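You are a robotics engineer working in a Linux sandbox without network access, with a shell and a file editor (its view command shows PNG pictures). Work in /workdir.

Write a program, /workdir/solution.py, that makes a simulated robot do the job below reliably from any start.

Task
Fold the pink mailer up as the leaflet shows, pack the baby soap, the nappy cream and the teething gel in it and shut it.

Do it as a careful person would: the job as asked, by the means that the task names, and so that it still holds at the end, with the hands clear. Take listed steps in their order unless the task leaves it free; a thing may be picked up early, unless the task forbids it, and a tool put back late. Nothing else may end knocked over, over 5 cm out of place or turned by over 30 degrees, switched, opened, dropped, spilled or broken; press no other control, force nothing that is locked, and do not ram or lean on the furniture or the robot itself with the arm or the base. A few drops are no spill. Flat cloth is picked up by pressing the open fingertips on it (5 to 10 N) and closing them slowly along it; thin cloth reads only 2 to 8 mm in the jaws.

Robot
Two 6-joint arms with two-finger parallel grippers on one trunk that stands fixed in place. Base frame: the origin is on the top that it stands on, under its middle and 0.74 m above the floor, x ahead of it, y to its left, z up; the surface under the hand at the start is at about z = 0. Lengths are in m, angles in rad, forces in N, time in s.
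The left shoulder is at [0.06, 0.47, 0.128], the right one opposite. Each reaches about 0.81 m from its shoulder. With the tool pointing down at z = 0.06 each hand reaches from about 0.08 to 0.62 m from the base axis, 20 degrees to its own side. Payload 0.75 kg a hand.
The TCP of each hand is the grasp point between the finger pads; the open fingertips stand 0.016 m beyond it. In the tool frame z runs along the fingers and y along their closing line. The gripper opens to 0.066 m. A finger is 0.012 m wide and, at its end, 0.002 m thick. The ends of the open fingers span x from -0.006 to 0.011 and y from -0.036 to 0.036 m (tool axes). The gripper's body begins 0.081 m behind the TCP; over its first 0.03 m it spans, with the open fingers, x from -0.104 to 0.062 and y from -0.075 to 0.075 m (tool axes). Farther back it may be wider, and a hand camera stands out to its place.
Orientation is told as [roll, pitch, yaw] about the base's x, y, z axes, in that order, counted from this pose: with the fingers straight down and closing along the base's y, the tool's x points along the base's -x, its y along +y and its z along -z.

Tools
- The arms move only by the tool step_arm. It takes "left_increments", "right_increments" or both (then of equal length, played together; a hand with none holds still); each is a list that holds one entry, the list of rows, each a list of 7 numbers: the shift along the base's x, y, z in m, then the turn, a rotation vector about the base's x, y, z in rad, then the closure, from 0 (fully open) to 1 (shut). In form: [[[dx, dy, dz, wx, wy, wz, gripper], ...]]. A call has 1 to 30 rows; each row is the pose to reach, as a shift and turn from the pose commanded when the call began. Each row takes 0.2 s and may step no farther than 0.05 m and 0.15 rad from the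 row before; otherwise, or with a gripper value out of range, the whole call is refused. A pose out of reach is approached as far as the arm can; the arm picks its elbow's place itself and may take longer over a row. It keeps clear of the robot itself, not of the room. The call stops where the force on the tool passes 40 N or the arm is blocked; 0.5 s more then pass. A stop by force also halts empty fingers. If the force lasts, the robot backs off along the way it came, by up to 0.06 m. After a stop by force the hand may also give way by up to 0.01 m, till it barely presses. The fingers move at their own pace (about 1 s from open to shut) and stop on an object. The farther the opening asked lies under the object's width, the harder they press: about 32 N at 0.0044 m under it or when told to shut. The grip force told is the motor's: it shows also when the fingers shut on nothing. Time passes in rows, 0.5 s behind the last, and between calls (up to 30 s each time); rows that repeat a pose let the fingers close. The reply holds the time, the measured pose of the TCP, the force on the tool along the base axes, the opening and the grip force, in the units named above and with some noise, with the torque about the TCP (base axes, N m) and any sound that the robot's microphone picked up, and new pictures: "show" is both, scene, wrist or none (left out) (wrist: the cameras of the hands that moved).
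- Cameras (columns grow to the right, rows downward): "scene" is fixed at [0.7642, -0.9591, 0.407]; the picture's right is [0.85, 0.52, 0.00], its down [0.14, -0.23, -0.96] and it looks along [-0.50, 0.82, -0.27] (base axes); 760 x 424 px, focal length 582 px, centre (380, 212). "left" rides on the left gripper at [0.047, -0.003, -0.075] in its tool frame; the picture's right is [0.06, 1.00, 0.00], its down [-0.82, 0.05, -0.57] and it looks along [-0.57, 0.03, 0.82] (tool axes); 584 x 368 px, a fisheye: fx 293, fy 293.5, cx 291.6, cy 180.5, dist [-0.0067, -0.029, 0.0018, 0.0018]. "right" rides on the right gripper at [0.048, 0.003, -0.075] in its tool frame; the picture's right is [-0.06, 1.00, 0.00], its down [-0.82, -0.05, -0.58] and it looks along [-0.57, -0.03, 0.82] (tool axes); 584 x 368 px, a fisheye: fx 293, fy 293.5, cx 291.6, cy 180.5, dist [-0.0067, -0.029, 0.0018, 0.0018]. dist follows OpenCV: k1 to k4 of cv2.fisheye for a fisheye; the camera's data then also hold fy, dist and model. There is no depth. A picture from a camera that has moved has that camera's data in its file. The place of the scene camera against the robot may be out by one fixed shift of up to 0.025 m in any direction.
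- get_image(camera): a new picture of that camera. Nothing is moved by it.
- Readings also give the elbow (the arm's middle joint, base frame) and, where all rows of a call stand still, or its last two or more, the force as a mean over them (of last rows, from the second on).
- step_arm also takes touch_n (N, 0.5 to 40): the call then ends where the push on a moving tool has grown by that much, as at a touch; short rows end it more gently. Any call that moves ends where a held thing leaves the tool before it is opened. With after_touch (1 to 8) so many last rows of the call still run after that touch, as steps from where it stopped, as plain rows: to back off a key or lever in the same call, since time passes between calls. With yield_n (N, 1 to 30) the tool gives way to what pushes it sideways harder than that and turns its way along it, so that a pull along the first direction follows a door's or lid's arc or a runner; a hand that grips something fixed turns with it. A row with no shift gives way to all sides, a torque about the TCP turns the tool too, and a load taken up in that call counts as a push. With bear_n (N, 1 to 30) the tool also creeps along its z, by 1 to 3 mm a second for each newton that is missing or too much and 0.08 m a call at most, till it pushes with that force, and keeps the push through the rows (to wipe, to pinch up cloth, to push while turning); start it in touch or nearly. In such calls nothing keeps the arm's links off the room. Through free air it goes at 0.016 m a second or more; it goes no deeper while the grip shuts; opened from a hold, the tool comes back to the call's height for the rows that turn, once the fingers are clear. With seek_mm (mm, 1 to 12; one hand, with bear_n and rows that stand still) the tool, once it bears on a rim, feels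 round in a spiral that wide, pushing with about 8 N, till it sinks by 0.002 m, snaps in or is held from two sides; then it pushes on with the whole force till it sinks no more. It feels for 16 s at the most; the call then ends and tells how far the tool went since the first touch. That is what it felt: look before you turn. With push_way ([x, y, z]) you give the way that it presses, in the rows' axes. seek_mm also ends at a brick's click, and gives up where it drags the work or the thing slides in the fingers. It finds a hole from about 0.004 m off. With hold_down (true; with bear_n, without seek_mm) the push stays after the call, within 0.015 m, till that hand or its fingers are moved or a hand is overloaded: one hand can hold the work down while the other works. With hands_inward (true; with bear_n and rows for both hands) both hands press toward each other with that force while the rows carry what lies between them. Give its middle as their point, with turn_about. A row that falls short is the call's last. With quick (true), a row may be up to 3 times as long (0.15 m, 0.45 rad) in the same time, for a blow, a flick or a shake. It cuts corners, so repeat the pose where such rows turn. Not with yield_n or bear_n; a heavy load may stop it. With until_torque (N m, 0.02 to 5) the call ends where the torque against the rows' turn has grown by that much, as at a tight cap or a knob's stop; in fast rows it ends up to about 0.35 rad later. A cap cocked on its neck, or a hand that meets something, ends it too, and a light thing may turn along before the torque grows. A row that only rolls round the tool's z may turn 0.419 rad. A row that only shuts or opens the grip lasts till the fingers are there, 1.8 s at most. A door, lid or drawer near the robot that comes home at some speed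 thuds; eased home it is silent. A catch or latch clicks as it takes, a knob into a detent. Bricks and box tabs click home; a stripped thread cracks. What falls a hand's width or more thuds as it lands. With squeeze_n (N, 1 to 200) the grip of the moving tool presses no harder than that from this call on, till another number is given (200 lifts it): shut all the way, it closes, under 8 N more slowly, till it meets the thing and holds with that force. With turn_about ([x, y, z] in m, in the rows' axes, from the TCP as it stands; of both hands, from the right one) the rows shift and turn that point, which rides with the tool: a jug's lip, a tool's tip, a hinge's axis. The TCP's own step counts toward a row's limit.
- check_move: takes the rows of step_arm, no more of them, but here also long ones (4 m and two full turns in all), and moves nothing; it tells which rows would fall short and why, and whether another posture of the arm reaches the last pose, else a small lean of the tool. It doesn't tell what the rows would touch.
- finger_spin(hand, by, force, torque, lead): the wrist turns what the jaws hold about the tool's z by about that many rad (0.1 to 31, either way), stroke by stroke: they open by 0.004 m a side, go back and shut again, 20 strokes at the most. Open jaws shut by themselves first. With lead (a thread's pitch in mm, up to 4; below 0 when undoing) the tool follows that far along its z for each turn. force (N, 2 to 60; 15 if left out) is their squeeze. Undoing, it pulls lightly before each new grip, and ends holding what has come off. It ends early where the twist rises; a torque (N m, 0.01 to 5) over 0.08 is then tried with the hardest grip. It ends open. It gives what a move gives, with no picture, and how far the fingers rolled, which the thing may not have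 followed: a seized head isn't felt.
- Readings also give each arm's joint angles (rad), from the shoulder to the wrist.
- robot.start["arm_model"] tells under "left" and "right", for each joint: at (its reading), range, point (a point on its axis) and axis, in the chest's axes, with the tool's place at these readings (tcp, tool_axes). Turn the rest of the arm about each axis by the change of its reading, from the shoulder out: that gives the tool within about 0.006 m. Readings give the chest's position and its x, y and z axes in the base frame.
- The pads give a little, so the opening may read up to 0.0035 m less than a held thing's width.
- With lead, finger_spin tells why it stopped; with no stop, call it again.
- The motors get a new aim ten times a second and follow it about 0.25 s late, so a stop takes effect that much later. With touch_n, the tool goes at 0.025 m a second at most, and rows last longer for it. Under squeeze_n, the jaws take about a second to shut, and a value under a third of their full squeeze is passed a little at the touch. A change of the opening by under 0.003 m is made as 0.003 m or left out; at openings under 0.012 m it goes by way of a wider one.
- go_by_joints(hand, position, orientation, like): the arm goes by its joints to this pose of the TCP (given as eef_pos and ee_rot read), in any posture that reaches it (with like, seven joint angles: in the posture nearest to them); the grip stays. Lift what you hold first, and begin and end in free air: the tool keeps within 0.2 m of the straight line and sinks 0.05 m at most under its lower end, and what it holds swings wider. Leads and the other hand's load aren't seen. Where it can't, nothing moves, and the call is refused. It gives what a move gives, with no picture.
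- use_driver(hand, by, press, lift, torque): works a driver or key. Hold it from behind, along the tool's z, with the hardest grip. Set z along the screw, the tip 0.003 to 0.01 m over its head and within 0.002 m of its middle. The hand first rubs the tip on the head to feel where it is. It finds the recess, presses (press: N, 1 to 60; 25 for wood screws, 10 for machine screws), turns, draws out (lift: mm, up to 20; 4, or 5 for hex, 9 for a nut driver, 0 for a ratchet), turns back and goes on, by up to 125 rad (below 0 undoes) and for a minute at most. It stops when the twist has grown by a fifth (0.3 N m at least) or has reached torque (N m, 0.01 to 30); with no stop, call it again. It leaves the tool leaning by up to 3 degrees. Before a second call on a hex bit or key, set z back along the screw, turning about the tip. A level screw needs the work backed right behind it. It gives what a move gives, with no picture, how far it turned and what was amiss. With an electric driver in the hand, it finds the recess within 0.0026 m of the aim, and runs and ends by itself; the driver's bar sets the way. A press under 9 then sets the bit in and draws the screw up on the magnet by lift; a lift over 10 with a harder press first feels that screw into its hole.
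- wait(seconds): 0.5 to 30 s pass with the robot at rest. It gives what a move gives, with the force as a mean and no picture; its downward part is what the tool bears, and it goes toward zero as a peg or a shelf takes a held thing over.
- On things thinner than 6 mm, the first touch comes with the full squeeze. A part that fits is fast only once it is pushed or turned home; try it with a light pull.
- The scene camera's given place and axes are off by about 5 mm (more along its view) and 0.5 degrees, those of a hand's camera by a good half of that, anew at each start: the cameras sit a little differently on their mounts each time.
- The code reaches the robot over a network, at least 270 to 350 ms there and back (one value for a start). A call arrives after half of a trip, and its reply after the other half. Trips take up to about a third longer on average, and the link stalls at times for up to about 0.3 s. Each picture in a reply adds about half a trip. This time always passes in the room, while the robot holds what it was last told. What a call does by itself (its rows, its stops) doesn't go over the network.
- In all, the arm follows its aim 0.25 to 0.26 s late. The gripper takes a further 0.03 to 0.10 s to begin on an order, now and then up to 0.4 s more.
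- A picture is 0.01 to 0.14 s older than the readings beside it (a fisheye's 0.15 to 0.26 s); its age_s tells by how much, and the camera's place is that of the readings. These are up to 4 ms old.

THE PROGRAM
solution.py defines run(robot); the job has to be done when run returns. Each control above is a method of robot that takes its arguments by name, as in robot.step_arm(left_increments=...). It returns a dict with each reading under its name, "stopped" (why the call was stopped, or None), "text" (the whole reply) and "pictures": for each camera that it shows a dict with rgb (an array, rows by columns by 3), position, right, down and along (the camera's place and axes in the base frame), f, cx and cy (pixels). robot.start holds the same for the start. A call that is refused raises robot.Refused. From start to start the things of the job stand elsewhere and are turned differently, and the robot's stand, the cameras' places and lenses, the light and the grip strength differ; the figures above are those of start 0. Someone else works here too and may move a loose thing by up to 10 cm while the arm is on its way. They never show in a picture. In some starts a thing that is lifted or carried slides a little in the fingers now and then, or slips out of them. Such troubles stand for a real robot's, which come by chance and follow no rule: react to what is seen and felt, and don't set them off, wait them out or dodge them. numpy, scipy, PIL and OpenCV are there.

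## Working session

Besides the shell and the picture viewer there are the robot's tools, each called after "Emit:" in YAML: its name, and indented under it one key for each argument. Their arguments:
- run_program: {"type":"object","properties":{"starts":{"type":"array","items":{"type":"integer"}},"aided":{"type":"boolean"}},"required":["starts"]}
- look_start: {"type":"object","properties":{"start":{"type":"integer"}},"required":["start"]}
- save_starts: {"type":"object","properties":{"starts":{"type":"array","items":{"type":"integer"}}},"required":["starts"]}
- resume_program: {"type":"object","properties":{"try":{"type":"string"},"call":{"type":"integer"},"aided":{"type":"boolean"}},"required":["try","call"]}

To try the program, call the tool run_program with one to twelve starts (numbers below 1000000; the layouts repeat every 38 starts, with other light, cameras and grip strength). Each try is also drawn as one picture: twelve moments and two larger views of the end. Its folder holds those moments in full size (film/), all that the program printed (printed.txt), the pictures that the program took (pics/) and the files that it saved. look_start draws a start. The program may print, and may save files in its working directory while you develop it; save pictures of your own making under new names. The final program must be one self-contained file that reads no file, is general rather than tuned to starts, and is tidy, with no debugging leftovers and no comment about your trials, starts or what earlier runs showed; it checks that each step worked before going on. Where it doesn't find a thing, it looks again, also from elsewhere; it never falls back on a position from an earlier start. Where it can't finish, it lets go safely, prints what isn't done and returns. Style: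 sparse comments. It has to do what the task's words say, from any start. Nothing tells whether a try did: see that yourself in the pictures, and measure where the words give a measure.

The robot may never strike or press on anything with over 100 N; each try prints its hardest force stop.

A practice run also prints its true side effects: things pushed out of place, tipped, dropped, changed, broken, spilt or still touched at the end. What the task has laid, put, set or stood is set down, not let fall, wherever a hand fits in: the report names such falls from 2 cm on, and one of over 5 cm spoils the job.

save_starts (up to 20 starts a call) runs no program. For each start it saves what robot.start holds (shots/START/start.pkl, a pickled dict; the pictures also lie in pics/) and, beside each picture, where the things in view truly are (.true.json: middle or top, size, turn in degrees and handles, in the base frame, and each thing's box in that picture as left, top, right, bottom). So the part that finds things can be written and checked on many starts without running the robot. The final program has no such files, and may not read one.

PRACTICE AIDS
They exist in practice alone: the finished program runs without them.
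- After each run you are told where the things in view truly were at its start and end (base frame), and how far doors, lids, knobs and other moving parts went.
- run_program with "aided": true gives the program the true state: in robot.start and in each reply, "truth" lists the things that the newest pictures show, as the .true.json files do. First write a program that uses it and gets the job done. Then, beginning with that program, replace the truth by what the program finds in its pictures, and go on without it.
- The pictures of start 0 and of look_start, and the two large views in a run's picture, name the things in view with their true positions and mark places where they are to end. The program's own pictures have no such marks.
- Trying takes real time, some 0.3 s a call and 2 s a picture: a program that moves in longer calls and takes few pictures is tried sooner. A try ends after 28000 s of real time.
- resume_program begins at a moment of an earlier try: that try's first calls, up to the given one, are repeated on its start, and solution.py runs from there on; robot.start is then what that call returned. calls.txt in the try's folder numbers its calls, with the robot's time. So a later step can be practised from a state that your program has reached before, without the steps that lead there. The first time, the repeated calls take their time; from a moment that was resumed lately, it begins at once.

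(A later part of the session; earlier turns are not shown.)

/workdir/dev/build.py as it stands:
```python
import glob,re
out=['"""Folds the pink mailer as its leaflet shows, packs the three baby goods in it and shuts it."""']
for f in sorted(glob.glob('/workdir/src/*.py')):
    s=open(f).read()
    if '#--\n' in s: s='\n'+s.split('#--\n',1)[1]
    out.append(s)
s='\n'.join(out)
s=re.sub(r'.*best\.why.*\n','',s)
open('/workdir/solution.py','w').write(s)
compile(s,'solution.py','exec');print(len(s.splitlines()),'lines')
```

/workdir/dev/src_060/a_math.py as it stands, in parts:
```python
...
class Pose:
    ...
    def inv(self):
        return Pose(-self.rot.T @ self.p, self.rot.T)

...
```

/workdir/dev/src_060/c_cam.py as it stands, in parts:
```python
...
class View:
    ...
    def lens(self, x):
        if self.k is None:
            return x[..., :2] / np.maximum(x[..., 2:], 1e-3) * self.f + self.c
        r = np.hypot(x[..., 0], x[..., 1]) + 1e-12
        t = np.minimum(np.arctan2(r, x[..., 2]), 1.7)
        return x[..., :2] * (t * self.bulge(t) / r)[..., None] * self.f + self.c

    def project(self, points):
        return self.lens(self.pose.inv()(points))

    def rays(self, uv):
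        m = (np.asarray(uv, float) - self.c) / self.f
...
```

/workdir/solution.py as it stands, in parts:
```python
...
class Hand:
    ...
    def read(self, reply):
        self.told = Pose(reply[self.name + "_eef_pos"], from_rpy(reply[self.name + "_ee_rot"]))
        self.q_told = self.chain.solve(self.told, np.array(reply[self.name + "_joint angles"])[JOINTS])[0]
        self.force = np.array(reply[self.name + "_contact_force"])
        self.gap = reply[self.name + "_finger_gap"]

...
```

```bash
cd /workdir && sed -n 990,1500p solution.py
```

```text
        fingers = inward * np.cos(slant * DEG) + along * np.sin(slant * DEG)
        return self.right, Pose((a + b) / 2 - off * inward, tool(fingers, -along)), 1 - np.linalg.norm(b - a) / GAP, push


# Where the mailer is put for the stages of the work, so that the wrists reach.
FOR_WALLS = on_table(0.303, -0.09, 12 * DEG)
FOR_LEFT_SIDE = on_table(0.3, -0.08, -14 * DEG)
FOR_LID = on_table(0.25, 0.025, 0)

# fingertips, fingers' way, camera's side; mirrored for the right hand
SURVEY = (((0.22, 0.13, 0.21), (-0.4, -0.3, -1), (-1, 0, 0)),
          ((0.20, 0.07, 0.09), (0, -0.6, -1), (0, -1, 0)),
          ((0.24, 0.17, 0.08), (-0.1, -1, -0.7), (-1, 0, 0.4)),
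          ((0.16, -0.02, 0.09), (-0.2, -0.6, -1), (-1, 0.5, 0)),
          ((0.15, 0.15, 0.10), (0.1, -0.1, -1), (-1, 1, 0)),
          ((0.29, 0.00, 0.10), (0.1, -0.5, -1), (1, 0.6, 0)),
          ((0.32, 0.15, 0.10), (-0.3, -0.1, -1), (0.3, 1, 0)))
# Ways to hold the mailer down: the spot, the fingers' way, the camera's side, the closure, the force.
ON_FLOOR = (-22, 55, 3), (0.2, -0.55, -1), EX, 1, 19
ON_LID = (-150, 20, 3), (0, -0.5, -1), EY, 0.3
ON_LEFT_FLAP = (-5, 190, 3), (0, -0.5, -1), EY, 0
ON_RIGHT_FLAP = (-15, -190, 3), (0, 0.4, -1), -EY, 0.1
INSIDE = (8, 42, 3), (-0.15, -0.36, -1), -EX, 1
ON_LEFT_WALL = (17, 91.5, 63.5), (0, -0.8, -1), EY, 0.2, 22
TABS = 4
SLOTS = {"teething gel": -53, "nappy cream": 53, "baby soap": 0}


class Job(Skills):
    def stages(self):
        left, right = self.left, self.right
        return (("find the mailer", self.survey),
                ("lay the mailer ready", self.lay_ready),
                ("raise the front wall", lambda: self.again(self.held, left, ON_FLOOR, self.raise_front)),
                ("lift a wing of the lid", lambda: self.again(self.held, left, ON_LID, self.lift_wing)),
                ("raise the back wall", lambda: self.again(self.held, left, ON_LEFT_FLAP, self.raise_back)),
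                ("turn in the right ears", lambda: self.again(self.held, left, ON_LEFT_FLAP, self.ears, right)),
                ("turn in the left ears", lambda: self.again(self.held, right, ON_RIGHT_FLAP, self.ears, left)),
                ("roll the right wall in", lambda: self.again(self.held, left, INSIDE, self.side_wall, -1)),
                ("roll the left wall in", self.left_wall),
                ("fold the wings", self.wings),
                ("fold the tuck flap", lambda: self.again(self.steadied, self.fold_tuck)),
                ("pack the goods", self.pack),
                ("shut the lid", self.shut))

    def again(self, step, *args, tries=3):
        for left in reversed(range(tries)):
            try:
                return step(*args)
            except Trouble:
                self.arms.play()
                if not left:
                    raise
                for hand in self.arms.hands:
                    if hand.stopped:
                        self.set_free(hand)

    def held(self, hand, how, step, *args):
        """Does a step while this hand holds the mailer down at its place."""
        if self.astray() > 14 * MM:
            self.lay_ready()
        self.press(hand, *how)
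        try:
            step(*args)
        finally:
            self.withdraw(hand)
            self.aside(hand)

    def aside(self, hand):
        self.arms.move((hand, Pose(self.box.at(15, 215 * hand.side, 110), hand.aim.rot)))

    def park(self, hand):
        self.arms.travel(hand, Pose((0.3, 0.3 * hand.side, 0.22), DOWN), 0)
        self.arms.play()

    def survey(self):
        for _ in range(3):
            pictures = []
            for hand in self.arms.hands:
                self.arms.anchor(hand)
                self.park(hand)
            for hand in self.arms.hands:
                for point, fingers, camera in np.array(SURVEY) * (1, hand.side, 1):
                    self.arms.travel(hand, Pose(point - 0.035 * EY, tool(fingers, camera)))
                    pictures.append(self.picture(hand))
                self.park(hand)
            pictures.insert(1, pictures.pop(len(SURVEY)))
            guesses = [Mailer(on_table(x, y, yaw)) for x in (0.12, 0.18, 0.24, 0.3) for y in np.linspace(-0.21, 0.15, 7)
                       for yaw in np.linspace(-1.2, 1.2, 7)]
            self.box, counts = calibrate(pictures, search(pictures[:2], guesses, 0.02))
            if np.sort(counts[:, 0] / (counts[:, 1] + 10))[1] > 0.5:
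                return
            for hand in self.arms.hands:
                hand.offsets, hand.base, hand.mount = np.zeros(6), np.zeros(3), np.zeros(6)
        raise Trouble("the flat mailer was not seen")

    def astray(self):
        ends = vec(0.1, 0.1, 0), vec(0.1, -0.1, 0), vec(-0.15, 0, 0)
        return np.abs(FOR_WALLS(ends) - self.box.pose(ends)).max()

    def lay_ready(self):
        for _ in range(6):
            if self.box.bend["back"] > 20:
                self.aside(self.right)
            self.slide(FOR_WALLS)
            self.look(self.right)
            if self.astray() < 5 * MM:
                return
        need(self.astray() < 14 * MM, "the mailer did not slide")

    def beside(self, hand, x, *loose):
        """Looks at the mailer from above one of its sides."""
        side = hand.side
        self.arms.travel(hand, Pose(self.box.at(x, 185 * side, 115), self.box.tool((0, -0.55 * side, -0.9), (-1, 0, 0))), 0)
        self.look(hand, *loose)

    def raise_front(self):
        arms, hand, box = self.arms, self.right, self.box
        upright = box.tool((-0.35, 0, -1), (0, -1, 0))
        arms.travel(hand, Pose(box.at(105, -170, 90), box.tool((-0.5, 0.86, -0.45), (-1, -1, 0))), 0)
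        self.look(hand, "front")
        if box.bend["front"] < 60:
            box.bend["front"] = max(box.bend["front"], 15)
            hold = self.pinch(hand, "front", 48, -60, 60, -EY, 0.05, 0)
            self.carry(hand, "front", hold, {"front": 90})
            arms.move((hand, hand.aim + box.way(-0.02, 0, 0), 0.3), rows=6)
        else:
            arms.travel(hand, Pose(box.at(72, -55, 100), upright), 0.3)
            arms.move((hand, Pose(box.at(66, -55, 52), upright)))
        self.crease(hand, "front", -55, lambda a: upright, 70, 0.045, 148)
        arms.move((hand, hand.aim + 0.06 * EZ))
        self.beside(hand, 0, "front", "front ear+", "front ear-")
        need(box.bend["front"] > 82, "the front wall does not stand")

    def lift_wing(self):
        for _ in range(6):
            self.beside(self.right, -175, "wing-")
            if self.box.bend["wing-"] > 30:
                return
            self.pry(self.right, "wing-", 51.4, 8)
        raise Trouble("the wing did not come up")

    def raise_back(self):
        if self.box.bend["back"] < 50:
            self.swing_lid()
        self.crease_back()

    def swing_lid(self):
        arms, hand, box = self.arms, self.right, self.box
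        self.beside(hand, -175, "wing-")
        box.bend["wing-"] = 55
        hold = self.pinch(hand, "wing-", 34, -3, 5, -EX, 0.035, 0.15)
        self.carry(hand, "wing-", hold, {"back": 25})
        self.carry(hand, "wing-", hold, {"back": 90, "wing-": 0})
        self.carry(hand, "wing-", hold, {"back": 135, "wing-": -30})
        arms.go((hand, None), rows=10)
        self.carry(hand, "wing-", hold, {"back": 76, "wing-": 0})
        arms.move((hand, None, 0.1), rows=5)
        arms.move((hand, hand.aim.ahead(-0.06)))
        arms.move((hand, Pose(box.at(-110, -215, 110), box.tool((0.3, 0.3, -1), (-1, -0.3, 0)))))
        self.beside(hand, -140, "back", "back ear+", "back ear-", "wing-")
        need(box.bend["back"] > 50, "the back wall did not come up")

    def crease_back(self):
        arms, hand, box = self.arms, self.right, self.box

        def rot(a):
            lean = np.interp(a, [65, 90, 135], [68, 56, 18]) * DEG
            return box.tool((np.sin(lean), 0, -np.cos(lean)), (0, -1, 0))
        corner = Pose(box.at(-160, -160, 80), box.tool((0.3, 0.3, -1), (-1, -0.3, 0)))
        arms.move((hand, corner, 1))
        arms.move((hand, Pose(box.at(-140, -50, 55), rot(0))))
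        self.crease(hand, "back", -40, rot, 50)
        arms.move((hand, Pose(box.at(-120, -60, 55), rot(100))))
        arms.move((hand, corner))
        self.beside(hand, -140, "back", "back ear+", "back ear-")
        need(box.bend["back"] > 82, "the back wall does not stand")

    def ears(self, hand):
        self.aside(hand)
        for name in ("back ear", "front ear"):
            self.fold_flap(hand, name + SIGN[hand.side])

    def fold_flap(self, hand, name):
        box = self.box
        if box.bend[name] < 75:
            self.arms.travel(hand, Pose(box.at(0, 200 * hand.side, 100), box.slanted(hand.side, 60 if "ear" in name else 45)), 0)
            self.look(hand, name)
            self.flap(name)

    def lift_side(self, side):
        """Gets a finger under the flap's corner, which stands out over the table's edge, and bends the flap up."""
        arms, box, outer = self.arms, self.box, "outer" + SIGN[side]
        arms.travel(*self.astride(side, 240, 30, 58, 64, 45))
        for x, y, z in ((45, 234, -7), (45, 215, -6), (45, 207, 8), (0, 200, 12), (0, 185, 16)):
            box.bend[outer] = max(0, 2 * z)
            arms.move(self.astride(side, y, z, 58, 64, x), speed=0.06, rows=3)
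        for a in steps(12, 88, 8):
            box.bend[outer] = max(a, 32)
            arms.move(self.astride(side, *arc(74, a), 58, 64))
        arms.play()
        for a in steps(88, 40):
            box.bend[outer] = a
            arms.move(self.astride(side, *arc(80, a), 58, 64))
        arms.move(self.astride(side, 235, 60, 58, 64))
        arms.move(self.astride(side, 235, 95, 58, 64))

    def roll(self, side):
        arms, hand = self.arms, self.arms.hand(side)
        arms.travel(*self.astride(side, 235, 90, 58, 50))
        arms.move(self.astride(side, 235, 25, 58, 50))
        for a in steps(35, 88):
            self.box.bend["outer" + SIGN[side]] = a
            arms.move(self.astride(side, *arc(95, a) + (26.5, -42.4), 58, 50))
        for place in ((101, 52, 58, 50), (100, 52, 45, 49), (100, 52, 32, 48), (100, 51, 20, 46), (100, 48, 5, 44),
                      (101, 37, 0, 38), (102, 25, 0, 38), (102, 12, 0, 38)):
            arms.move(self.astride(side, *place), rows=3)
        arms.play()
        self.box.bend.update({name + SIGN[side]: 90 for name in ("outer", "top", "inner")})
        arms.move(self.astride(side, 95, 12, 7), rows=4)
        arms.move((hand, None), rows=3)
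        arms.go(self.astride(side, 95, 12), rows=3)
        if not 6 * MM < hand.gap < 11.5 * MM:
            self.let_go(side)
            arms.move(self.astride(side, 200, 110, 30, 50))
            self.box.bend.update({name + SIGN[side]: 45 for name in ("outer", "top", "inner")})
            raise Trouble("the inner wall did not go in")

    def wall_angle(self, side):
        hand, box = self.arms.hand(side), self.box
        outer, top, inner = (name + SIGN[side] for name in ("outer", "top", "inner"))
        self.arms.travel(hand, Pose(box.at(25, 175 * side, 150), box.tool((-0.15, -0.3 * side, -1), (0, side, 0))), 0)
        self.look(hand, outer, *[name for name in (top, inner) if box.bend[name] > 10])
        return box.bend[outer]

    def side_wall(self, side):
        for _ in range(4):
            if self.wall_angle(side) > 25:
                return self.roll(side)
            self.lift_side(side)
        raise Trouble("the side wall did not come up")

    def lock_wall(self, side):
        if self.box.bend["inner" + SIGN[side]] < 80:
            self.side_wall(side)
            self.let_go(side)
        self.seat(side)
        if self.arms.clicks < TABS and self.wall_angle(side) < 75:
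            self.box.bend["inner" + SIGN[side]] = 45
            raise Trouble("the side wall did not lock")

    def left_wall(self):
        arms = self.arms
        arms.move((self.right, None, 0.75), rows=3)
        arms.move(self.astride(-1, 103.3, 35, 0, 16.5), speed=0.06)
        arms.settle(self.right)
        arms.go((self.right, None, 1), rows=4)
        self.shift(self.right, FOR_LEFT_SIDE)
        self.again(self.lock_wall, 1)

    def steadied(self, step, *args):
        """Does a step while the left hand bears on the left wall."""
        self.stand_by()
        self.look(self.left)
        self.press(self.left, *ON_LEFT_WALL)
        try:
            step(*args)
        finally:
            if self.left.now.p[2] < 0.09:
                self.withdraw(self.left)

    def stand_by(self):
        self.arms.travel(self.left, FOR_LID @ Pose((0.04, 0.18, 0.13), tool((0, -0.5, -1), EY)), 0)

    def wings(self):
        self.again(self.fold_flap, self.left, "wing+")
        self.arms.move((self.left, self.left.aim + self.box.way(0.05, 0.04, 0.02)))
        self.stand_by()
        self.shift(self.right, FOR_LID)
        self.let_go(-1)
        self.arms.move(self.astride(-1, 150, 100, 12, 33, 20))
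        self.again(self.steadied, self.right_wing)

    def right_wing(self):
        self.lock_wall(-1)
        self.fold_flap(self.right, "wing-")

    def face_lid(self, *loose):
        self.arms.travel(self.right, Pose(self.box.at(-20, -165, 150), self.box.slanted(-1, 50)), 0)
        self.look(self.right, *loose)

    def fold_tuck(self):
        arms, hand = self.arms, self.right
        self.face_lid("tuck")
        rest = max(46, self.box.bend["tuck"])
        hold = self.pinch(hand, "tuck", 28, -68, 100, EZ, 0.05, 0.3)
        if self.box.bend["lid"] > 15:
            self.carry(hand, "tuck", hold, {"tuck": 60, "lid": -18})
        self.carry(hand, "tuck", hold, {"tuck": 102, "lid": -4})
        arms.play()
        self.carry(hand, "tuck", hold, {"tuck": rest, "lid": -6})
        arms.move((hand, None, 0.6), rows=3)
        arms.move((hand, hand.aim.ahead(-0.06)))
        self.face_lid("lid", "tuck")
        need(self.box.bend["tuck"] > 25, "the tuck flap did not fold")

    def contents(self):
        box = self.box
        self.arms.travel(self.left, Pose(box.at(38, 15, 115), box.tool((-0.5, -0.15, -1), -EX)), 0)
        picture = self.look(self.left, views=[0])
        return [packet for packet in GOODS if any(map(box.holds, picture.spots(packet)))]

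    def porch(self, y, z=105):
        """A pose on the line along which the hand passes in front of the open lid."""
        return Pose(self.box.at(np.interp(z, (80, 105), (45, 70)), y, z), self.box.tool((-0.2, -0.2, -1), -EX))

    def seek(self, packet):
        """Looks for a packet over the table on the left, from one place after another."""
        hand, pictures = self.left, []
        for x, y, lean in ((0.24, 0.27, 0), (0.14, 0.27, 0), (0.08, 0.24, -0.2), (0.33, 0.24, -0.2), (0.25, 0.33, 0.2)):
            self.arms.travel(hand, Pose((x, y, 0.16), tool((-0.7, lean, -1), -EX)), 0)
            pictures.append(self.picture(hand))
            found = find_packet(pictures[-2:], packet) or find_packet(pictures[-1:], packet)
            if found and not self.box.holds(found.pose.p):
                return found
        raise Trouble(f"the {packet.name} was not seen")

    def grasp(self, packet):
        """The hand's pose for a packet, and that pose in the packet's frame."""
        chain, hold = self.left.chain, Pose((0.005, 0, max(0.007, packet.size[2] - 0.02)), tool((-0.2, 0, -1), -EX))

        def room(pose):
            tail, (q, miss) = pose((-0.12, 0, -0.14)), chain.posture(pose @ TIP.inv())
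            return min(np.max(np.abs(self.box.pose.inv()(tail)[:2]) - (0.08, 0.09)), np.hypot(*tail[:2]) - 0.05,
                       np.hypot(*(tail - chain.points[0])[:2]) - 0.1, 0.02) - miss - 0.002 * abs(q[5])
        return max((packet.pose @ on_table(0, 0, yaw) @ hold for yaw in (0, np.pi)), key=room), hold

    def pick(self, packet):
        arms, hand = self.arms, self.left
        packet = self.seek(packet)
        for _ in range(4):
            pose, _ = self.grasp(packet)
            arms.travel(hand, pose + (0.06 * EZ + 0.025 * pose.rot[:, 0]), 0)
            before, packet = packet, find_packet([self.picture(hand)], packet) or self.seek(packet)
            if np.linalg.norm(packet.pose.p - before.pose.p) < 8 * MM:
                break
        pose, hold = self.grasp(packet)
        arms.travel(hand, pose + 0.025 * EZ, max(0, 1 - (packet.size[1] + 0.018) / GAP), 0.08)
        arms.settle(hand, within=0.0015)
        for z in (0.009, 0):
            arms.go((hand, pose + z * EZ), speed=0.04)
            if hand.force[2] > 7 and hand.now.p[2] > hand.aim.p[2] + 3 * MM:
                break
        else:
            arms.go((hand, None, 1), rows=4)
            seen = find_packet([self.picture(hand)], packet) or packet
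            if abs(hand.gap - packet.size[1] + 1.5 * MM) < 5 * MM and np.linalg.norm(seen.pose.p - packet.pose.p) < 9 * MM:
                arms.move((hand, pose + 0.04 * EZ), speed=0.06)
                return packet, hold
        arms.move((hand, None, 0), rows=4)
        arms.go((hand, pose + 0.08 * EZ))
        raise Trouble(f"the {packet.name} was not gripped")

    def come_round(self):
        """Brings the left hand round the open lid to the mailer's front."""
        arms, hand = self.arms, self.left
        arms.travel(hand, hand.aim + max(0, self.porch(230).p[1] - hand.aim.p[1]) * EY)
        arms.travel(hand, self.porch(260, 45), speed=0.1)
        arms.move((hand, self.porch(160, 45)))

    def put(self, packet, hold, y):
        arms, hand, box = self.arms, self.left, self.box
        lean = np.clip(y / 53, -1, 1) * 0.2

        def over(x, z):
            return box.pose @ Pose(vec(x - 3, y, z + 3) * MM + abs(lean) * packet.size[1] / 2 * EZ, turn(EX * lean)) @ hold
        self.come_round()
        arms.play(carrying=True)
        self.look(hand, views=[0])
        need(hand.gap > packet.size[1] - 7 * MM, f"the {packet.name} slipped")
        arms.move((hand, self.porch(150, 80)))
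        arms.move((hand, over(44, 75)))
        for x, z in ((28, 73), (4, 64), (0, 45)):
            arms.move((hand, over(x, z)), speed=0.06)
        arms.play(carrying=True)
        self.land(hand, over(0, 0))
        arms.go((hand, None, 1 - (packet.size[1] + 0.008) / GAP), rows=4)
        for x, z in ((0, 45), (4, 64), (28, 85)):
            arms.move((hand, over(x, z)), speed=0.08)

    def pack(self):
        arms, hand = self.arms, self.left
        arms.travel(self.right, Pose(self.box.at(20, -230, 130), self.box.slanted(-1, 65)), 0)
        arms.travel(hand, self.porch(170))
        for _ in range(9):
            arms.travel(hand, self.porch(0))
            inside = self.contents()
            missing = [packet for packet in GOODS if packet not in inside]
            if not missing:
                return
            arms.travel(hand, self.porch(0))
            arms.travel(hand, self.porch(230, 155))
            try:
                self.put(*self.again(self.pick, missing[0], tries=2), SLOTS[missing[0].name])
            except Trouble:
                self.set_free(hand)
                if hand.now.p[1] > self.porch(150).p[1]:
                    self.come_round()
        raise Trouble("the goods did not get into the mailer")

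    def shut(self):
        self.arms.travel(self.left, self.porch(0))
        self.arms.travel(self.left, self.porch(170))
        self.again(self.steadied, self.close_lid, tries=4)
        for hand in self.arms.hands:
            self.park(hand)

    def close_lid(self):
        arms, hand, box = self.arms, self.right, self.box

        def follow(*path):
            for lid, tuck in path:
                box.bend.update(lid=lid, tuck=tuck)
                arms.move(self.corner(lid, tuck), speed=0.06)
            arms.play()
        self.face_lid("lid", "tuck")
        if box.bend["lid"] > 15:
            self.fold_tuck()
        rest = np.clip(box.bend["tuck"], 45, 65)
        _, pose, grip, _ = self.corner(box.bend["lid"], rest, 0.035)
        arms.travel(hand, pose + box.way(0, -0.1, 0), grip)
        arms.move((hand, pose))
        follow((box.bend["lid"], rest))
        box.bend["back"] = 91
        follow((14, rest + 6), (23, 76), (31, 92), (40, 104), (48, 112))
        for _ in range(3):
            arms.settle(hand, within=0.002)
            follow((56, 114), (63, 114), (69, 112))
            if hand.now.p[2] < hand.aim.p[2] + 7 * MM:
                break
            box.pose += box.way(-4 * MM, 0, 0)
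            follow((56, 114), (50, 113))
        else:
            follow((45, 90), (42, 60))
            arms.go((hand, hand.aim.ahead(-0.08)))
            raise Trouble("the tuck flap did not go in")
        follow((71, 95), (73, 75), (76, 66))
        self.withdraw(self.left)
        follow((82, 62), (92, 55))
        arms.settle(hand, within=0.002)
        arms.move((hand, hand.aim + 0.02 * EZ), speed=0.02)
        arms.move((hand, hand.aim.ahead(-0.08)))
        box.bend.update(lid=90, tuck=90)
        self.face_lid("lid", "tuck")
        need(box.bend["lid"] + box.bend["back"] > 175, "the lid did not stay shut")


def run(robot):
    job = Job(robot)
    stages = list(job.stages())
    try:
        while stages:
            stages[0][1]()
            del stages[0]
        print("The mailer is folded, packed and shut.")
    except (Trouble, robot.Refused) as trouble:
        print(f"Stopped because {trouble}. Not done:", ", ".join(name for name, _ in stages))
        for hand in job.arms.hands:
            with suppress(Trouble, robot.Refused):
                job.set_free(hand)
```

```bash
cd /workdir && grep -n "least_squares\|\.project(" src/*.py dev/harness.py dev/dry.py dev/fuzz_pack.py; python3 - <<'E'
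import ast,re
s=open('solution.py').read()
t=ast.parse(s)
for n in ast.walk(t):
    if isinstance(n,(ast.FunctionDef,ast.ClassDef)):
        if len(re.findall(r'\b'+n.name+r'\b',s))<2: print('unused',n.name)
for n in t.body:
    if isinstance(n,ast.Assign):
        for x in ast.walk(n.targets[0]):
            if isinstance(x,ast.Name) and len(re.findall(r'\b'+x.id+r'\b',s))<2: print('unused',x.id)
E
python3 -m pyflakes solution.py; sed -n 1,15p dev/harness.py; sed -n 1,12p src/a_math.py
```

```text
src/a_math.py:7:from scipy.optimize import least_squares
dev/harness.py:41:        o=least_squares(lambda x:np.r_[np.ravel([on_table(*x)(np.r_[l,0])[:2]-p for l,p in P]),(x[2]-yaw)*0.057],[*m['centre'][:2],yaw])
dev/harness.py:57:            x0=np.array([old.get(k,45.) for k in free]);bend.update(zip(free,least_squares(r,x0).x))
unused run
unused __matmul__
unused __call__
unused __add__
unused project
import sys,pickle,os,time,json
sys.path[:0]=['/workdir/src','/workdir/dev']
from d_box import *
from PIL import Image
np.set_printoptions(precision=1,suppress=True,linewidth=200)
LOG=None
def log(*a):
    global LOG
    if LOG is None: LOG=open('log.txt','a')
    print(*a,file=LOG,flush=True)
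SHORT={'front wall':'F','back wall':'B','lid':'lid','tuck flap':'tuck','left front ear':'fe-','right front ear':'fe+','left back ear':'be-','right back ear':'be+','left outer wall':'o-','right outer wall':'o+','left wall top':'t-','right wall top':'t+','left inner wall':'i-','right inner wall':'i+','left lid wing':'w-','right lid wing':'w+'}
NAMES={'F':'front','B':'back','lid':'lid','tuck':'tuck','fe':'front ear','be':'back ear','o':'outer','t':'top','i':'inner','w':'wing'}
def long(k): return NAMES[k] if k in NAMES else NAMES[k[:-1]]+k[-1]
def middle(k):
    x,y={'front':(87,0),'back':(-87,0),'lid':(-172.5,0),'tuck':(-254,0),'front ear':(87.5,120),'back ear':(-87.5,120),'outer':(0,129),'top':(0,162.7),'inner':(0,196),'wing':(-173,110)}[k.rstrip('+-')]
import re
from contextlib import suppress

import cv2
import numpy as np
from scipy.ndimage import map_coordinates
from scipy.optimize import least_squares
from scipy.spatial.transform import Rotation

MM = 0.001
DEG = np.pi / 180
EX, EY, EZ = np.eye(3)
python3.13: No module named pyflakes
```

```bash
cd /workdir && grep -ln "\.project(" dev/*.py; python3 - <<'E'
import re
p='src/a_math.py';s=open(p).read();s=s.replace("from scipy.optimize import least_squares\n","");open(p,'w').write(s)
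p='src/c_cam.py';s=open(p).read();s=s.replace("""    def project(self, points):
        return self.lens(self.pose.inv()(points))

""","");open(p,'w').write(s)
p='dev/harness.py';s=open(p).read()
if 'import least_squares' not in s:
    s=s.replace("from PIL import Image\n","from PIL import Image\nfrom scipy.optimize import least_squares\n",1);open(p,'w').write(s)
E
python3 dev/build.py && grep -n "least_squares\|def project" solution.py; timeout 500 python3 dev/dry.py 1 12 2>&1 | tail -20
```

```text
dev/an2.py
dev/flat.py
dev/grip.py
dev/rect1.py
dev/table.py
1455 lines
FIND[342] pick:354 green (-235,243) 4917/40 [94 98] h18 
LOOK[345] put l 0.79 0.9 (251,23) y-1.0 
LOOK[351] contents l 0.90 0.8 (252,22) y
FIND[353] seek:321 blue (-154,245) 796/27 [155 197] h20 
FIND[356] pick:342 blue (-156,245) 2051/22 [238 245] h20 
FIND[361] pick:354 blue (-156,245) 5817/34 [82 88] h20 
LOOK[364] put l 0.78 0.9 (252,22) y-1.1 
LOOK[370] contents l 0.90 0.8 (252,21) y
FIND[372] seek:321 yellow (-77,247) 1113/19 [222 224] h20 
FIND[375] pick:342 yellow (-77,247) 2533/25 [219 221] h20 
FIND[380] pick:354 yellow (-77,247) 7541/31 [116 120] h20 
LOOK[384] put l 0.79 0.9 (252,21) y-1.2 
LOOK[390] contents l 0.90 0.8 (252,21) y
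STAGE 12 shut the lid call 390 clicks 0
LOOK[394] steadied l 0.94 0.8 (252,21) y
LOOK[402] close_lid r 0.88 0.7 (252,20) 
    follow:422 r finger/tuck=1; follow still l finger/wing+=1; follow still l finger/lid=4; withdraw still r finger/lid=3; withdraw still r finger/tuck=2
LOOK[414] close_lid r 0.87 0.8 (252,20) 
DONE
```

Emit:
run_program:
  starts: [21,22,23,24,25,27]

```text
start 21: the program ran to its end; ended at 1258 s after 746 calls; force stops 0; side effects: none; picture: runs/061_start21/film.png
truly, at the start (base frame, m): pink mailer middle [0.224, -0.079, 0.002], turned 127.0 degrees; baby soap middle [0.214, 0.284, 0.014], turned 109.0 degrees; pink mailer inside top [0.221, -0.082, 0.003], turned 127.0 degrees; nappy cream middle [0.136, 0.257, 0.014], turned 109.0 degrees; teething gel middle [0.061, 0.231, 0.013], turned 109.0 degrees; pink mailer front wall middle [0.294, -0.027, 0.002], turned to 0.0 degrees (shut 90.0, open 0.0); pink mailer right front ear middle [0.221, 0.068, 0.002], turned to -0.0 degrees (shut 90.0, open 0.0); pink mailer right outer wall middle [0.147, 0.024, 0.002], turned to -0.0 degrees (shut 90.0, open 0.0); pink mailer left front ear middle [0.365, -0.124, 0.002], turned to -0.0 degrees (shut 90.0, open 0.0); pink mailer right wall top middle [0.127, 0.051, 0.002], turned to 0.0 degrees (shut 90.0, open 0.0); pink mailer right inner wall middle [0.107, 0.078, 0.002], turned to 0.0 degrees (shut 90.0, open 0.0); pink mailer left outer wall middle [0.302, -0.183, 0.002], turned to -0.0 degrees (shut 90.0, open 0.0); pink mailer back wall middle [0.155, -0.132, 0.002], turned to -0.0 degrees (shut 90.0, open 0.0); pink mailer right back ear middle [0.084, -0.035, 0.002], turned to 0.0 degrees (shut 90.0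, open 0.0); pink mailer left wall top middle [0.322, -0.21, 0.002], turned to 0.0 degrees (shut 90.0, open 0.0); pink mailer left back ear middle [0.228, -0.227, 0.002], turned to 0.0 degrees (shut 90.0, open 0.0)
truly, at the end (base frame, m): pink mailer middle [0.254, 0.024, 0.002], turned 90.0 degrees; pink mailer inside top [0.25, 0.024, 0.003], turned 90.0 degrees; pink mailer right wall top middle [0.255, 0.12, 0.063], turned to 87.1 degrees (shut 90.0, open 0.0); pink mailer right outer wall middle [0.255, 0.123, 0.032], turned to 89.6 degrees (shut 90.0, open 0.0); pink mailer right lid wing middle [0.254, 0.112, 0.038], turned to 89.0 degrees (shut 90.0, open 0.0); pink mailer right inner wall middle [0.255, 0.116, 0.033], turned to 92.2 degrees (shut 90.0, open 0.0); gift tray middle [0.136, 0.257, 0.006], turned 109.0 degrees; pink mailer left wall top middle [0.254, -0.071, 0.063], turned to 80.9 degrees (shut 90.0, open 0.0); pink mailer left outer wall middle [0.254, -0.074, 0.032], turned to 89.6 degrees (shut 90.0, open 0.0); pink mailer left inner wall middle [0.254, -0.067, 0.034], turned to 98.3 degrees (shut 90.0, open 0.0); pink mailer left lid wing middle [0.253, -0.058, 0.038], turned to 101.0 degrees (shut 90.0, open 0.0); pink mailer lid middle [0.254, 0.024, 0.06], turned to 91.2 degrees (shut 90.0, open 0.0); pink mailer front wall middle [0.311, 0.024, 0.032], turned to 89.2 degrees (shut 90.0, open 0.0); pink mailer tuck flap middle [0.308, 0.024, 0.031], turned to 88.3 degrees (shut 90.0, open 0.0); pink mailer back wall middle [0.198, 0.025, 0.032], turned to 91.2 degrees (shut 90.0, open 0.0)
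truly, parts that move: pink mailer front wall turns from 90 (shut) to 0 (open) degrees: 0 at the start, 0 to 149 on the way, 89.2 at the end; pink mailer right front ear turns from 90 (shut) to 0 (open) degrees: -0 at the start, -36.2 to 172 on the way, 89.5 at the end; pink mailer right outer wall turns from 90 (shut) to 0 (open) degrees: -0 at the start, -3 to 90.7 on the way, 89.6 at the end; pink mailer left front ear turns from 90 (shut) to 0 (open) degrees: -0 at the start, -36.2 to 172 on the way, 89.5 at the end; pink mailer right wall top turns from 90 (shut) to 0 (open) degrees: 0 at the start, -0.6 to 98.8 on the way, 87.1 at the end; pink mailer right inner wall turns from 90 (shut) to 0 (open) degrees: 0 at the start, 0 to 101.9 on the way, 92.2 at the end; pink mailer left outer wall turns from 90 (shut) to 0 (open) degrees: -0 at the start, -0.2 to 90.4 on the way, 89.6 at the end; pink mailer back wall turns from 90 (shut) to 0 (open) degrees: -0 at the start, -0.1 to 149.3 on the way, 91.2 at the end
The mailer is folded, packed and shut.

start 22: the program ran to its end; ended at 1303 s after 757 calls; force stops 0; side effects: none; picture: runs/061_start22/film.png
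truly, at the start (base frame, m): pink mailer middle [0.186, -0.054, 0.002], turned 81.0 degrees; baby soap middle [0.165, 0.264, 0.014], turned 88.0 degrees; pink mailer inside top [0.182, -0.054, 0.003], turned 81.0 degrees; nappy cream middle [0.083, 0.267, 0.014], turned 88.0 degrees; teething gel middle [0.003, 0.271, 0.013], turned 88.0 degrees; pink mailer left front ear middle [0.252, -0.186, 0.002], turned to -0.0 degrees (shut 90.0, open 0.0); pink mailer left inner wall middle [0.155, -0.248, 0.002], turned to 0.0 degrees (shut 90.0, open 0.0); pink mailer right inner wall middle [0.217, 0.139, 0.002], turned to 0.0 degrees (shut 90.0, open 0.0); pink mailer left wall top middle [0.161, -0.215, 0.002], turned to 0.0 degrees (shut 90.0, open 0.0); gift tray middle [0.083, 0.267, 0.006], turned 88.0 degrees; pink mailer right wall top middle [0.212, 0.107, 0.002], turned to 0.0 degrees (shut 90.0, open 0.0); pink mailer left outer wall middle [0.166, -0.182, 0.002], turned to -0.0 degrees (shut 90.0, open 0.0); pink mailer right front ear middle [0.29, 0.051, 0.002], turned to -0.0 degrees (shut 90.0, open 0.0); pink mailer right outer wall middle [0.207, 0.073, 0.002], turned to -0.0 degrees (shut 90.0, open 0.0)
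truly, at the end (base frame, m): pink mailer middle [0.248, 0.025, 0.002], turned 89.0 degrees; pink mailer inside top [0.244, 0.025, 0.003], turned 89.0 degrees; pink mailer right wall top middle [0.249, 0.12, 0.063], turned to 81.5 degrees (shut 90.0, open 0.0); pink mailer right outer wall middle [0.249, 0.123, 0.032], turned to 89.6 degrees (shut 90.0, open 0.0); pink mailer right lid wing middle [0.249, 0.111, 0.039], turned to 92.0 degrees (shut 90.0, open 0.0); pink mailer right inner wall middle [0.249, 0.116, 0.034], turned to 97.7 degrees (shut 90.0, open 0.0); pink mailer left wall top middle [0.246, -0.07, 0.062], turned to 94.1 degrees (shut 90.0, open 0.0); pink mailer left outer wall middle [0.246, -0.074, 0.032], turned to 89.6 degrees (shut 90.0, open 0.0); pink mailer left inner wall middle [0.246, -0.067, 0.032], turned to 85.2 degrees (shut 90.0, open 0.0); pink mailer left lid wing middle [0.246, -0.058, 0.039], turned to 101.0 degrees (shut 90.0, open 0.0); gift tray middle [0.083, 0.267, 0.006], turned 88.0 degrees; pink mailer lid middle [0.248, 0.025, 0.061], turned to 90.4 degrees (shut 90.0, open 0.0); pink mailer tuck flap middle [0.302, 0.024, 0.032], turned to 89.3 degrees (shut 90.0, open 0.0); pink mailer front wall middle [0.305, 0.024, 0.032], turned to 89.2 degrees (shut 90.0, open 0.0); pink mailer back wall middle [0.192, 0.026, 0.032], turned to 91.2 degrees (shut 90.0, open 0.0)
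truly, parts that move: pink mailer left front ear turns from 90 (shut) to 0 (open) degrees: -0 at the start, -38.5 to 172 on the way, 89.5 at the end; pink mailer left inner wall turns from 90 (shut) to 0 (open) degrees: 0 at the start, -0.1 to 102.4 on the way, 85.2 at the end; pink mailer right inner wall turns from 90 (shut) to 0 (open) degrees: 0 at the start, 0 to 101.5 on the way, 97.7 at the end; pink mailer left wall top turns from 90 (shut) to 0 (open) degrees: 0 at the start, -0.5 to 97.6 on the way, 94.1 at the end; pink mailer right wall top turns from 90 (shut) to 0 (open) degrees: 0 at the start, -0.5 to 98.6 on the way, 81.5 at the end; pink mailer left outer wall turns from 90 (shut) to 0 (open) degrees: -0 at the start, -0.3 to 90.4 on the way, 89.6 at the end; pink mailer right front ear turns from 90 (shut) to 0 (open) degrees: -0 at the start, -38.5 to 172 on the way, 89.5 at the end; pink mailer right outer wall turns from 90 (shut) to 0 (open) degrees: -0 at the start, -0.9 to 90.4 on the way, 89.6 at the end
The mailer is folded, packed and shut.

start 23: the program ran to its end; ended at 1233 s after 716 calls; force stops 0; side effects: none; picture: runs/061_start23/film.png
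truly, at the start (base frame, m): pink mailer middle [0.18, -0.094, 0.002], turned 74.0 degrees; baby soap middle [0.213, 0.272, 0.014], turned 104.0 degrees; pink mailer inside top [0.176, -0.093, 0.003], turned 74.0 degrees; nappy cream middle [0.133, 0.252, 0.014], turned 104.0 degrees; teething gel middle [0.056, 0.232, 0.013], turned 104.0 degrees; pink mailer right front ear middle [0.296, -0.003, 0.002], turned to -0.0 degrees (shut 90.0, open 0.0); pink mailer right outer wall middle [0.217, 0.03, 0.002], turned to -0.0 degrees (shut 90.0, open 0.0); pink mailer right wall top middle [0.226, 0.063, 0.002], turned to 0.0 degrees (shut 90.0, open 0.0); pink mailer right inner wall middle [0.236, 0.094, 0.002], turned to 0.0 degrees (shut 90.0, open 0.0); pink mailer front wall middle [0.263, -0.118, 0.002], turned to 0.0 degrees (shut 90.0, open 0.0); pink mailer right back ear middle [0.132, 0.046, 0.002], turned to 0.0 degrees (shut 90.0, open 0.0); pink mailer back wall middle [0.097, -0.069, 0.002], turned to -0.0 degrees (shut 90.0, open 0.0); pink mailer right lid wing middle [0.045, 0.06, 0.002], turned to 0.0 degrees (shut 90.0, open 0.0); pink mailer left front ear middle [0.228, -0.233, 0.002], turned to -0.0 degrees (shut 90.0, open 0.0); pink mailer left outer wall middle [0.144, -0.217, 0.002], turned to -0.0 degrees (shut 90.0, open 0.0); gift tray middle [0.133, 0.252, 0.006], turned 104.0 degrees
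truly, at the end (base frame, m): pink mailer middle [0.243, 0.024, 0.002], turned 90.0 degrees; pink mailer inside top [0.239, 0.024, 0.003], turned 90.0 degrees; pink mailer right wall top middle [0.243, 0.119, 0.063], turned to 80.6 degrees (shut 90.0, open 0.0); pink mailer right outer wall middle [0.243, 0.122, 0.032], turned to 89.6 degrees (shut 90.0, open 0.0); pink mailer right inner wall middle [0.243, 0.115, 0.034], turned to 98.6 degrees (shut 90.0, open 0.0); pink mailer right lid wing middle [0.243, 0.106, 0.038], turned to 100.6 degrees (shut 90.0, open 0.0); pink mailer left wall top middle [0.242, -0.072, 0.063], turned to 81.8 degrees (shut 90.0, open 0.0); gift tray middle [0.133, 0.252, 0.006], turned 104.0 degrees; pink mailer left outer wall middle [0.242, -0.075, 0.032], turned to 89.6 degrees (shut 90.0, open 0.0); pink mailer left inner wall middle [0.242, -0.068, 0.034], turned to 97.4 degrees (shut 90.0, open 0.0); pink mailer left lid wing middle [0.242, -0.062, 0.038], turned to 93.4 degrees (shut 90.0, open 0.0); pink mailer lid middle [0.243, 0.024, 0.06], turned to 91.2 degrees (shut 90.0, open 0.0); pink mailer front wall middle [0.3, 0.023, 0.032], turned to 89.1 degrees (shut 90.0, open 0.0); pink mailer tuck flap middle [0.297, 0.023, 0.031], turned to 88.4 degrees (shut 90.0, open 0.0); pink mailer back wall middle [0.187, 0.024, 0.032], turned to 91.2 degrees (shut 90.0, open 0.0)
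truly, parts that move: pink mailer right front ear turns from 90 (shut) to 0 (open) degrees: -0 at the start, -27.9 to 172 on the way, 89.5 at the end; pink mailer right outer wall turns from 90 (shut) to 0 (open) degrees: -0 at the start, -1.5 to 90.5 on the way, 89.6 at the end; pink mailer right wall top turns from 90 (shut) to 0 (open) degrees: 0 at the start, -0.6 to 91.1 on the way, 80.6 at the end; pink mailer right inner wall turns from 90 (shut) to 0 (open) degrees: 0 at the start, 0 to 102.7 on the way, 98.6 at the end; pink mailer front wall turns from 90 (shut) to 0 (open) degrees: 0 at the start, 0 to 146.6 on the way, 89.1 at the end; pink mailer right back ear turns from 90 (shut) to 0 (open) degrees: 0 at the start, -31.1 to 172 on the way, 89.5 at the end; pink mailer back wall turns from 90 (shut) to 0 (open) degrees: -0 at the start, -0.1 to 149.1 on the way, 91.2 at the end; pink mailer right lid wing turns from 90 (shut) to 0 (open) degrees: 0 at the start, 0 to 172 on the way, 100.6 at the end
The mailer is folded, packed and shut.

start 24: the program ran to its end; ended at 1259 s after 745 calls; force stops 0; side effects: none; picture: runs/061_start24/film.png
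truly, at the start (base frame, m): pink mailer middle [0.207, -0.091, 0.002], turned 58.0 degrees; baby soap middle [0.222, 0.246, 0.014], turned 85.0 degrees; pink mailer inside top [0.203, -0.089, 0.003], turned 58.0 degrees; nappy cream middle [0.14, 0.253, 0.014], turned 85.0 degrees; teething gel middle [0.061, 0.26, 0.013], turned 85.0 degrees; gift tray middle [0.14, 0.253, 0.006], turned 85.0 degrees; pink mailer left front ear middle [0.216, -0.238, 0.002], turned to -0.0 degrees (shut 90.0, open 0.0); pink mailer front wall middle [0.28, -0.137, 0.002], turned to 0.0 degrees (shut 90.0, open 0.0); pink mailer right inner wall middle [0.31, 0.076, 0.002], turned to 0.0 degrees (shut 90.0, open 0.0); pink mailer left inner wall middle [0.103, -0.257, 0.002], turned to 0.0 degrees (shut 90.0, open 0.0); pink mailer left wall top middle [0.12, -0.229, 0.002], turned to 0.0 degrees (shut 90.0, open 0.0); pink mailer left outer wall middle [0.138, -0.2, 0.002], turned to -0.0 degrees (shut 90.0, open 0.0); pink mailer right wall top middle [0.293, 0.047, 0.002], turned to 0.0 degrees (shut 90.0, open 0.0); pink mailer right back ear middle [0.197, 0.056, 0.002], turned to 0.0 degrees (shut 90.0, open 0.0); pink mailer right lid wing middle [0.118, 0.094, 0.002], turned to 0.0 degrees (shut 90.0, open 0.0); pink mailer right outer wall middle [0.275, 0.019, 0.002], turned to -0.0 degrees (shut 90.0, open 0.0)
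truly, at the end (base frame, m): pink mailer middle [0.259, 0.023, 0.002], turned 91.0 degrees; pink mailer inside top [0.255, 0.023, 0.003], turned 91.0 degrees; pink mailer right wall top middle [0.258, 0.118, 0.063], turned to 81.6 degrees (shut 90.0, open 0.0); pink mailer right outer wall middle [0.257, 0.122, 0.032], turned to 89.6 degrees (shut 90.0, open 0.0); pink mailer right inner wall middle [0.258, 0.114, 0.034], turned to 97.7 degrees (shut 90.0, open 0.0); pink mailer right lid wing middle [0.257, 0.108, 0.038], turned to 94.9 degrees (shut 90.0, open 0.0); pink mailer left wall top middle [0.261, -0.072, 0.063], turned to 82.6 degrees (shut 90.0, open 0.0); gift tray middle [0.14, 0.253, 0.006], turned 85.0 degrees; pink mailer left outer wall middle [0.261, -0.075, 0.032], turned to 89.6 degrees (shut 90.0, open 0.0); pink mailer left inner wall middle [0.261, -0.068, 0.033], turned to 96.6 degrees (shut 90.0, open 0.0); pink mailer left lid wing middle [0.26, -0.063, 0.038], turned to 92.7 degrees (shut 90.0, open 0.0); pink mailer lid middle [0.259, 0.023, 0.06], turned to 91.2 degrees (shut 90.0, open 0.0); pink mailer front wall middle [0.316, 0.024, 0.032], turned to 89.2 degrees (shut 90.0, open 0.0); pink mailer tuck flap middle [0.313, 0.024, 0.031], turned to 88.4 degrees (shut 90.0, open 0.0); pink mailer back wall middle [0.203, 0.022, 0.032], turned to 91.2 degrees (shut 90.0, open 0.0)
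truly, parts that move: pink mailer left front ear turns from 90 (shut) to 0 (open) degrees: -0 at the start, -29.2 to 172 on the way, 89.5 at the end; pink mailer front wall turns from 90 (shut) to 0 (open) degrees: 0 at the start, 0 to 147.4 on the way, 89.2 at the end; pink mailer right inner wall turns from 90 (shut) to 0 (open) degrees: 0 at the start, 0 to 102.3 on the way, 97.7 at the end; pink mailer left inner wall turns from 90 (shut) to 0 (open) degrees: 0 at the start, -0.1 to 102.2 on the way, 96.6 at the end; pink mailer left wall top turns from 90 (shut) to 0 (open) degrees: 0 at the start, -0.6 to 91.6 on the way, 82.6 at the end; pink mailer left outer wall turns from 90 (shut) to 0 (open) degrees: -0 at the start, -0.4 to 90.4 on the way, 89.6 at the end; pink mailer right wall top turns from 90 (shut) to 0 (open) degrees: 0 at the start, -0.6 to 98.1 on the way, 81.6 at the end; pink mailer right back ear turns from 90 (shut) to 0 (open) degrees: 0 at the start, -45.8 to 172 on the way, 89.5 at the end
The mailer is folded, packed and shut.

start 25: the program ran to its end; ended at 1218 s after 706 calls; force stops 0; side effects: none; picture: runs/061_start25/film.png
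truly, at the start (base frame, m): pink mailer middle [0.214, -0.076, 0.002], turned 112.0 degrees; baby soap middle [0.158, 0.316, 0.014], turned 103.0 degrees; pink mailer inside top [0.21, -0.077, 0.003], turned 112.0 degrees; nappy cream middle [0.078, 0.298, 0.014], turned 103.0 degrees; teething gel middle [-0.001, 0.281, 0.013], turned 103.0 degrees; pink mailer front wall middle [0.294, -0.043, 0.002], turned to 0.0 degrees (shut 90.0, open 0.0); pink mailer right front ear middle [0.248, 0.068, 0.002], turned to -0.0 degrees (shut 90.0, open 0.0); pink mailer right outer wall middle [0.165, 0.044, 0.002], turned to -0.0 degrees (shut 90.0, open 0.0); pink mailer right wall top middle [0.153, 0.075, 0.002], turned to 0.0 degrees (shut 90.0, open 0.0); pink mailer left front ear middle [0.338, -0.154, 0.002], turned to -0.0 degrees (shut 90.0, open 0.0); pink mailer right inner wall middle [0.14, 0.106, 0.002], turned to 0.0 degrees (shut 90.0, open 0.0); pink mailer back wall middle [0.133, -0.108, 0.002], turned to -0.0 degrees (shut 90.0, open 0.0); pink mailer right back ear middle [0.089, 0.003, 0.002], turned to 0.0 degrees (shut 90.0, open 0.0); pink mailer left outer wall middle [0.262, -0.195, 0.002], turned to -0.0 degrees (shut 90.0, open 0.0); pink mailer left wall top middle [0.275, -0.226, 0.002], turned to 0.0 degrees (shut 90.0, open 0.0); pink mailer left back ear middle [0.18, -0.219, 0.002], turned to 0.0 degrees (shut 90.0, open 0.0)
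truly, at the end (base frame, m): pink mailer middle [0.252, 0.025, 0.002], turned 90.0 degrees; pink mailer inside top [0.248, 0.025, 0.003], turned 90.0 degrees; pink mailer right wall top middle [0.252, 0.12, 0.063], turned to 80.6 degrees (shut 90.0, open 0.0); pink mailer right outer wall middle [0.252, 0.124, 0.032], turned to 89.6 degrees (shut 90.0, open 0.0); pink mailer right inner wall middle [0.252, 0.116, 0.034], turned to 98.7 degrees (shut 90.0, open 0.0); pink mailer right lid wing middle [0.252, 0.108, 0.038], turned to 101.6 degrees (shut 90.0, open 0.0); pink mailer left wall top middle [0.251, -0.07, 0.063], turned to 80.8 degrees (shut 90.0, open 0.0); pink mailer left outer wall middle [0.251, -0.073, 0.032], turned to 89.6 degrees (shut 90.0, open 0.0); pink mailer left inner wall middle [0.251, -0.066, 0.034], turned to 98.5 degrees (shut 90.0, open 0.0); pink mailer left lid wing middle [0.251, -0.061, 0.038], turned to 92.7 degrees (shut 90.0, open 0.0); gift tray middle [0.078, 0.298, 0.006], turned 103.0 degrees; pink mailer lid middle [0.251, 0.025, 0.06], turned to 91.2 degrees (shut 90.0, open 0.0); pink mailer front wall middle [0.309, 0.025, 0.032], turned to 89.2 degrees (shut 90.0, open 0.0); pink mailer tuck flap middle [0.306, 0.025, 0.031], turned to 88.4 degrees (shut 90.0, open 0.0); pink mailer back wall middle [0.196, 0.025, 0.032], turned to 91.2 degrees (shut 90.0, open 0.0)
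truly, parts that move: pink mailer front wall turns from 90 (shut) to 0 (open) degrees: 0 at the start, 0 to 147 on the way, 89.2 at the end; pink mailer right front ear turns from 90 (shut) to 0 (open) degrees: -0 at the start, -28.1 to 172 on the way, 89.5 at the end; pink mailer right outer wall turns from 90 (shut) to 0 (open) degrees: -0 at the start, -0.4 to 90.5 on the way, 89.6 at the end; pink mailer right wall top turns from 90 (shut) to 0 (open) degrees: 0 at the start, -0.6 to 90.5 on the way, 80.6 at the end; pink mailer left front ear turns from 90 (shut) to 0 (open) degrees: -0 at the start, -28.1 to 172 on the way, 89.5 at the end; pink mailer right inner wall turns from 90 (shut) to 0 (open) degrees: 0 at the start, 0 to 104.8 on the way, 98.7 at the end; pink mailer back wall turns from 90 (shut) to 0 (open) degrees: -0 at the start, -0.1 to 150.3 on the way, 91.2 at the end; pink mailer right back ear turns from 90 (shut) to 0 (open) degrees: 0 at the start, -35.8 to 172 on the way, 89.5 at the end
The mailer is folded, packed and shut.

start 27: the program ran to its end; ended at 1173 s after 641 calls; force stops 0; side effects: none; picture: runs/061_start27/film.png
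truly, at the start (base frame, m): pink mailer middle [0.194, -0.012, 0.002], turned 91.0 degrees; baby soap middle [0.163, 0.291, 0.014], turned 104.0 degrees; pink mailer inside top [0.19, -0.012, 0.003], turned 91.0 degrees; nappy cream middle [0.083, 0.271, 0.014], turned 104.0 degrees; teething gel middle [0.006, 0.251, 0.013], turned 104.0 degrees; pink mailer left inner wall middle [0.196, -0.208, 0.002], turned to 0.0 degrees (shut 90.0, open 0.0); pink mailer left wall top middle [0.195, -0.175, 0.002], turned to 0.0 degrees (shut 90.0, open 0.0); pink mailer left front ear middle [0.28, -0.131, 0.002], turned to -0.0 degrees (shut 90.0, open 0.0); pink mailer right inner wall middle [0.192, 0.184, 0.002], turned to 0.0 degrees (shut 90.0, open 0.0); gift tray middle [0.083, 0.271, 0.006], turned 104.0 degrees; pink mailer left outer wall middle [0.195, -0.141, 0.002], turned to -0.0 degrees (shut 90.0, open 0.0); pink mailer right wall top middle [0.192, 0.151, 0.002], turned to 0.0 degrees (shut 90.0, open 0.0); pink mailer right front ear middle [0.278, 0.109, 0.002], turned to -0.0 degrees (shut 90.0, open 0.0)
truly, at the end (base frame, m): pink mailer middle [0.257, 0.024, 0.002], turned 89.0 degrees; pink mailer inside top [0.253, 0.024, 0.003], turned 89.0 degrees; pink mailer right wall top middle [0.258, 0.119, 0.063], turned to 83.6 degrees (shut 90.0, open 0.0); pink mailer right outer wall middle [0.258, 0.123, 0.032], turned to 89.6 degrees (shut 90.0, open 0.0); pink mailer right inner wall middle [0.258, 0.116, 0.033], turned to 95.7 degrees (shut 90.0, open 0.0); pink mailer right lid wing middle [0.258, 0.11, 0.038], turned to 92.4 degrees (shut 90.0, open 0.0); pink mailer left wall top middle [0.255, -0.071, 0.063], turned to 82.2 degrees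 (shut 90.0, open 0.0); pink mailer left outer wall middle [0.255, -0.074, 0.032], turned to 89.6 degrees (shut 90.0, open 0.0); pink mailer left inner wall middle [0.255, -0.067, 0.033], turned to 97.1 degrees (shut 90.0, open 0.0); pink mailer left lid wing middle [0.254, -0.062, 0.038], turned to 93.4 degrees (shut 90.0, open 0.0); gift tray middle [0.083, 0.271, 0.006], turned 104.0 degrees; pink mailer lid middle [0.256, 0.024, 0.06], turned to 91.2 degrees (shut 90.0, open 0.0); pink mailer front wall middle [0.313, 0.023, 0.032], turned to 89.2 degrees (shut 90.0, open 0.0); pink mailer tuck flap middle [0.31, 0.023, 0.031], turned to 88.4 degrees (shut 90.0, open 0.0); pink mailer back wall middle [0.201, 0.025, 0.032], turned to 91.2 degrees (shut 90.0, open 0.0)
truly, parts that move: pink mailer left inner wall turns from 90 (shut) to 0 (open) degrees: 0 at the start, -0.1 to 104.4 on the way, 97.1 at the end; pink mailer left wall top turns from 90 (shut) to 0 (open) degrees: 0 at the start, -0.7 to 98.1 on the way, 82.2 at the end; pink mailer left front ear turns from 90 (shut) to 0 (open) degrees: -0 at the start, -48.3 to 172 on the way, 89.5 at the end; pink mailer right inner wall turns from 90 (shut) to 0 (open) degrees: 0 at the start, 0 to 101.1 on the way, 95.7 at the end; pink mailer left outer wall turns from 90 (shut) to 0 (open) degrees: -0 at the start, -0.8 to 90.4 on the way, 89.6 at the end; pink mailer right wall top turns from 90 (shut) to 0 (open) degrees: 0 at the start, -0.6 to 98.3 on the way, 83.6 at the end; pink mailer right front ear turns from 90 (shut) to 0 (open) degrees: -0 at the start, -48.3 to 172 on the way, 89.5 at the end; pink mailer right outer wall turns from 90 (shut) to 0 (open) degrees: -0 at the start, -2.9 to 90.5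 on the way, 89.6 at the end
The mailer is folded, packed and shut.
```

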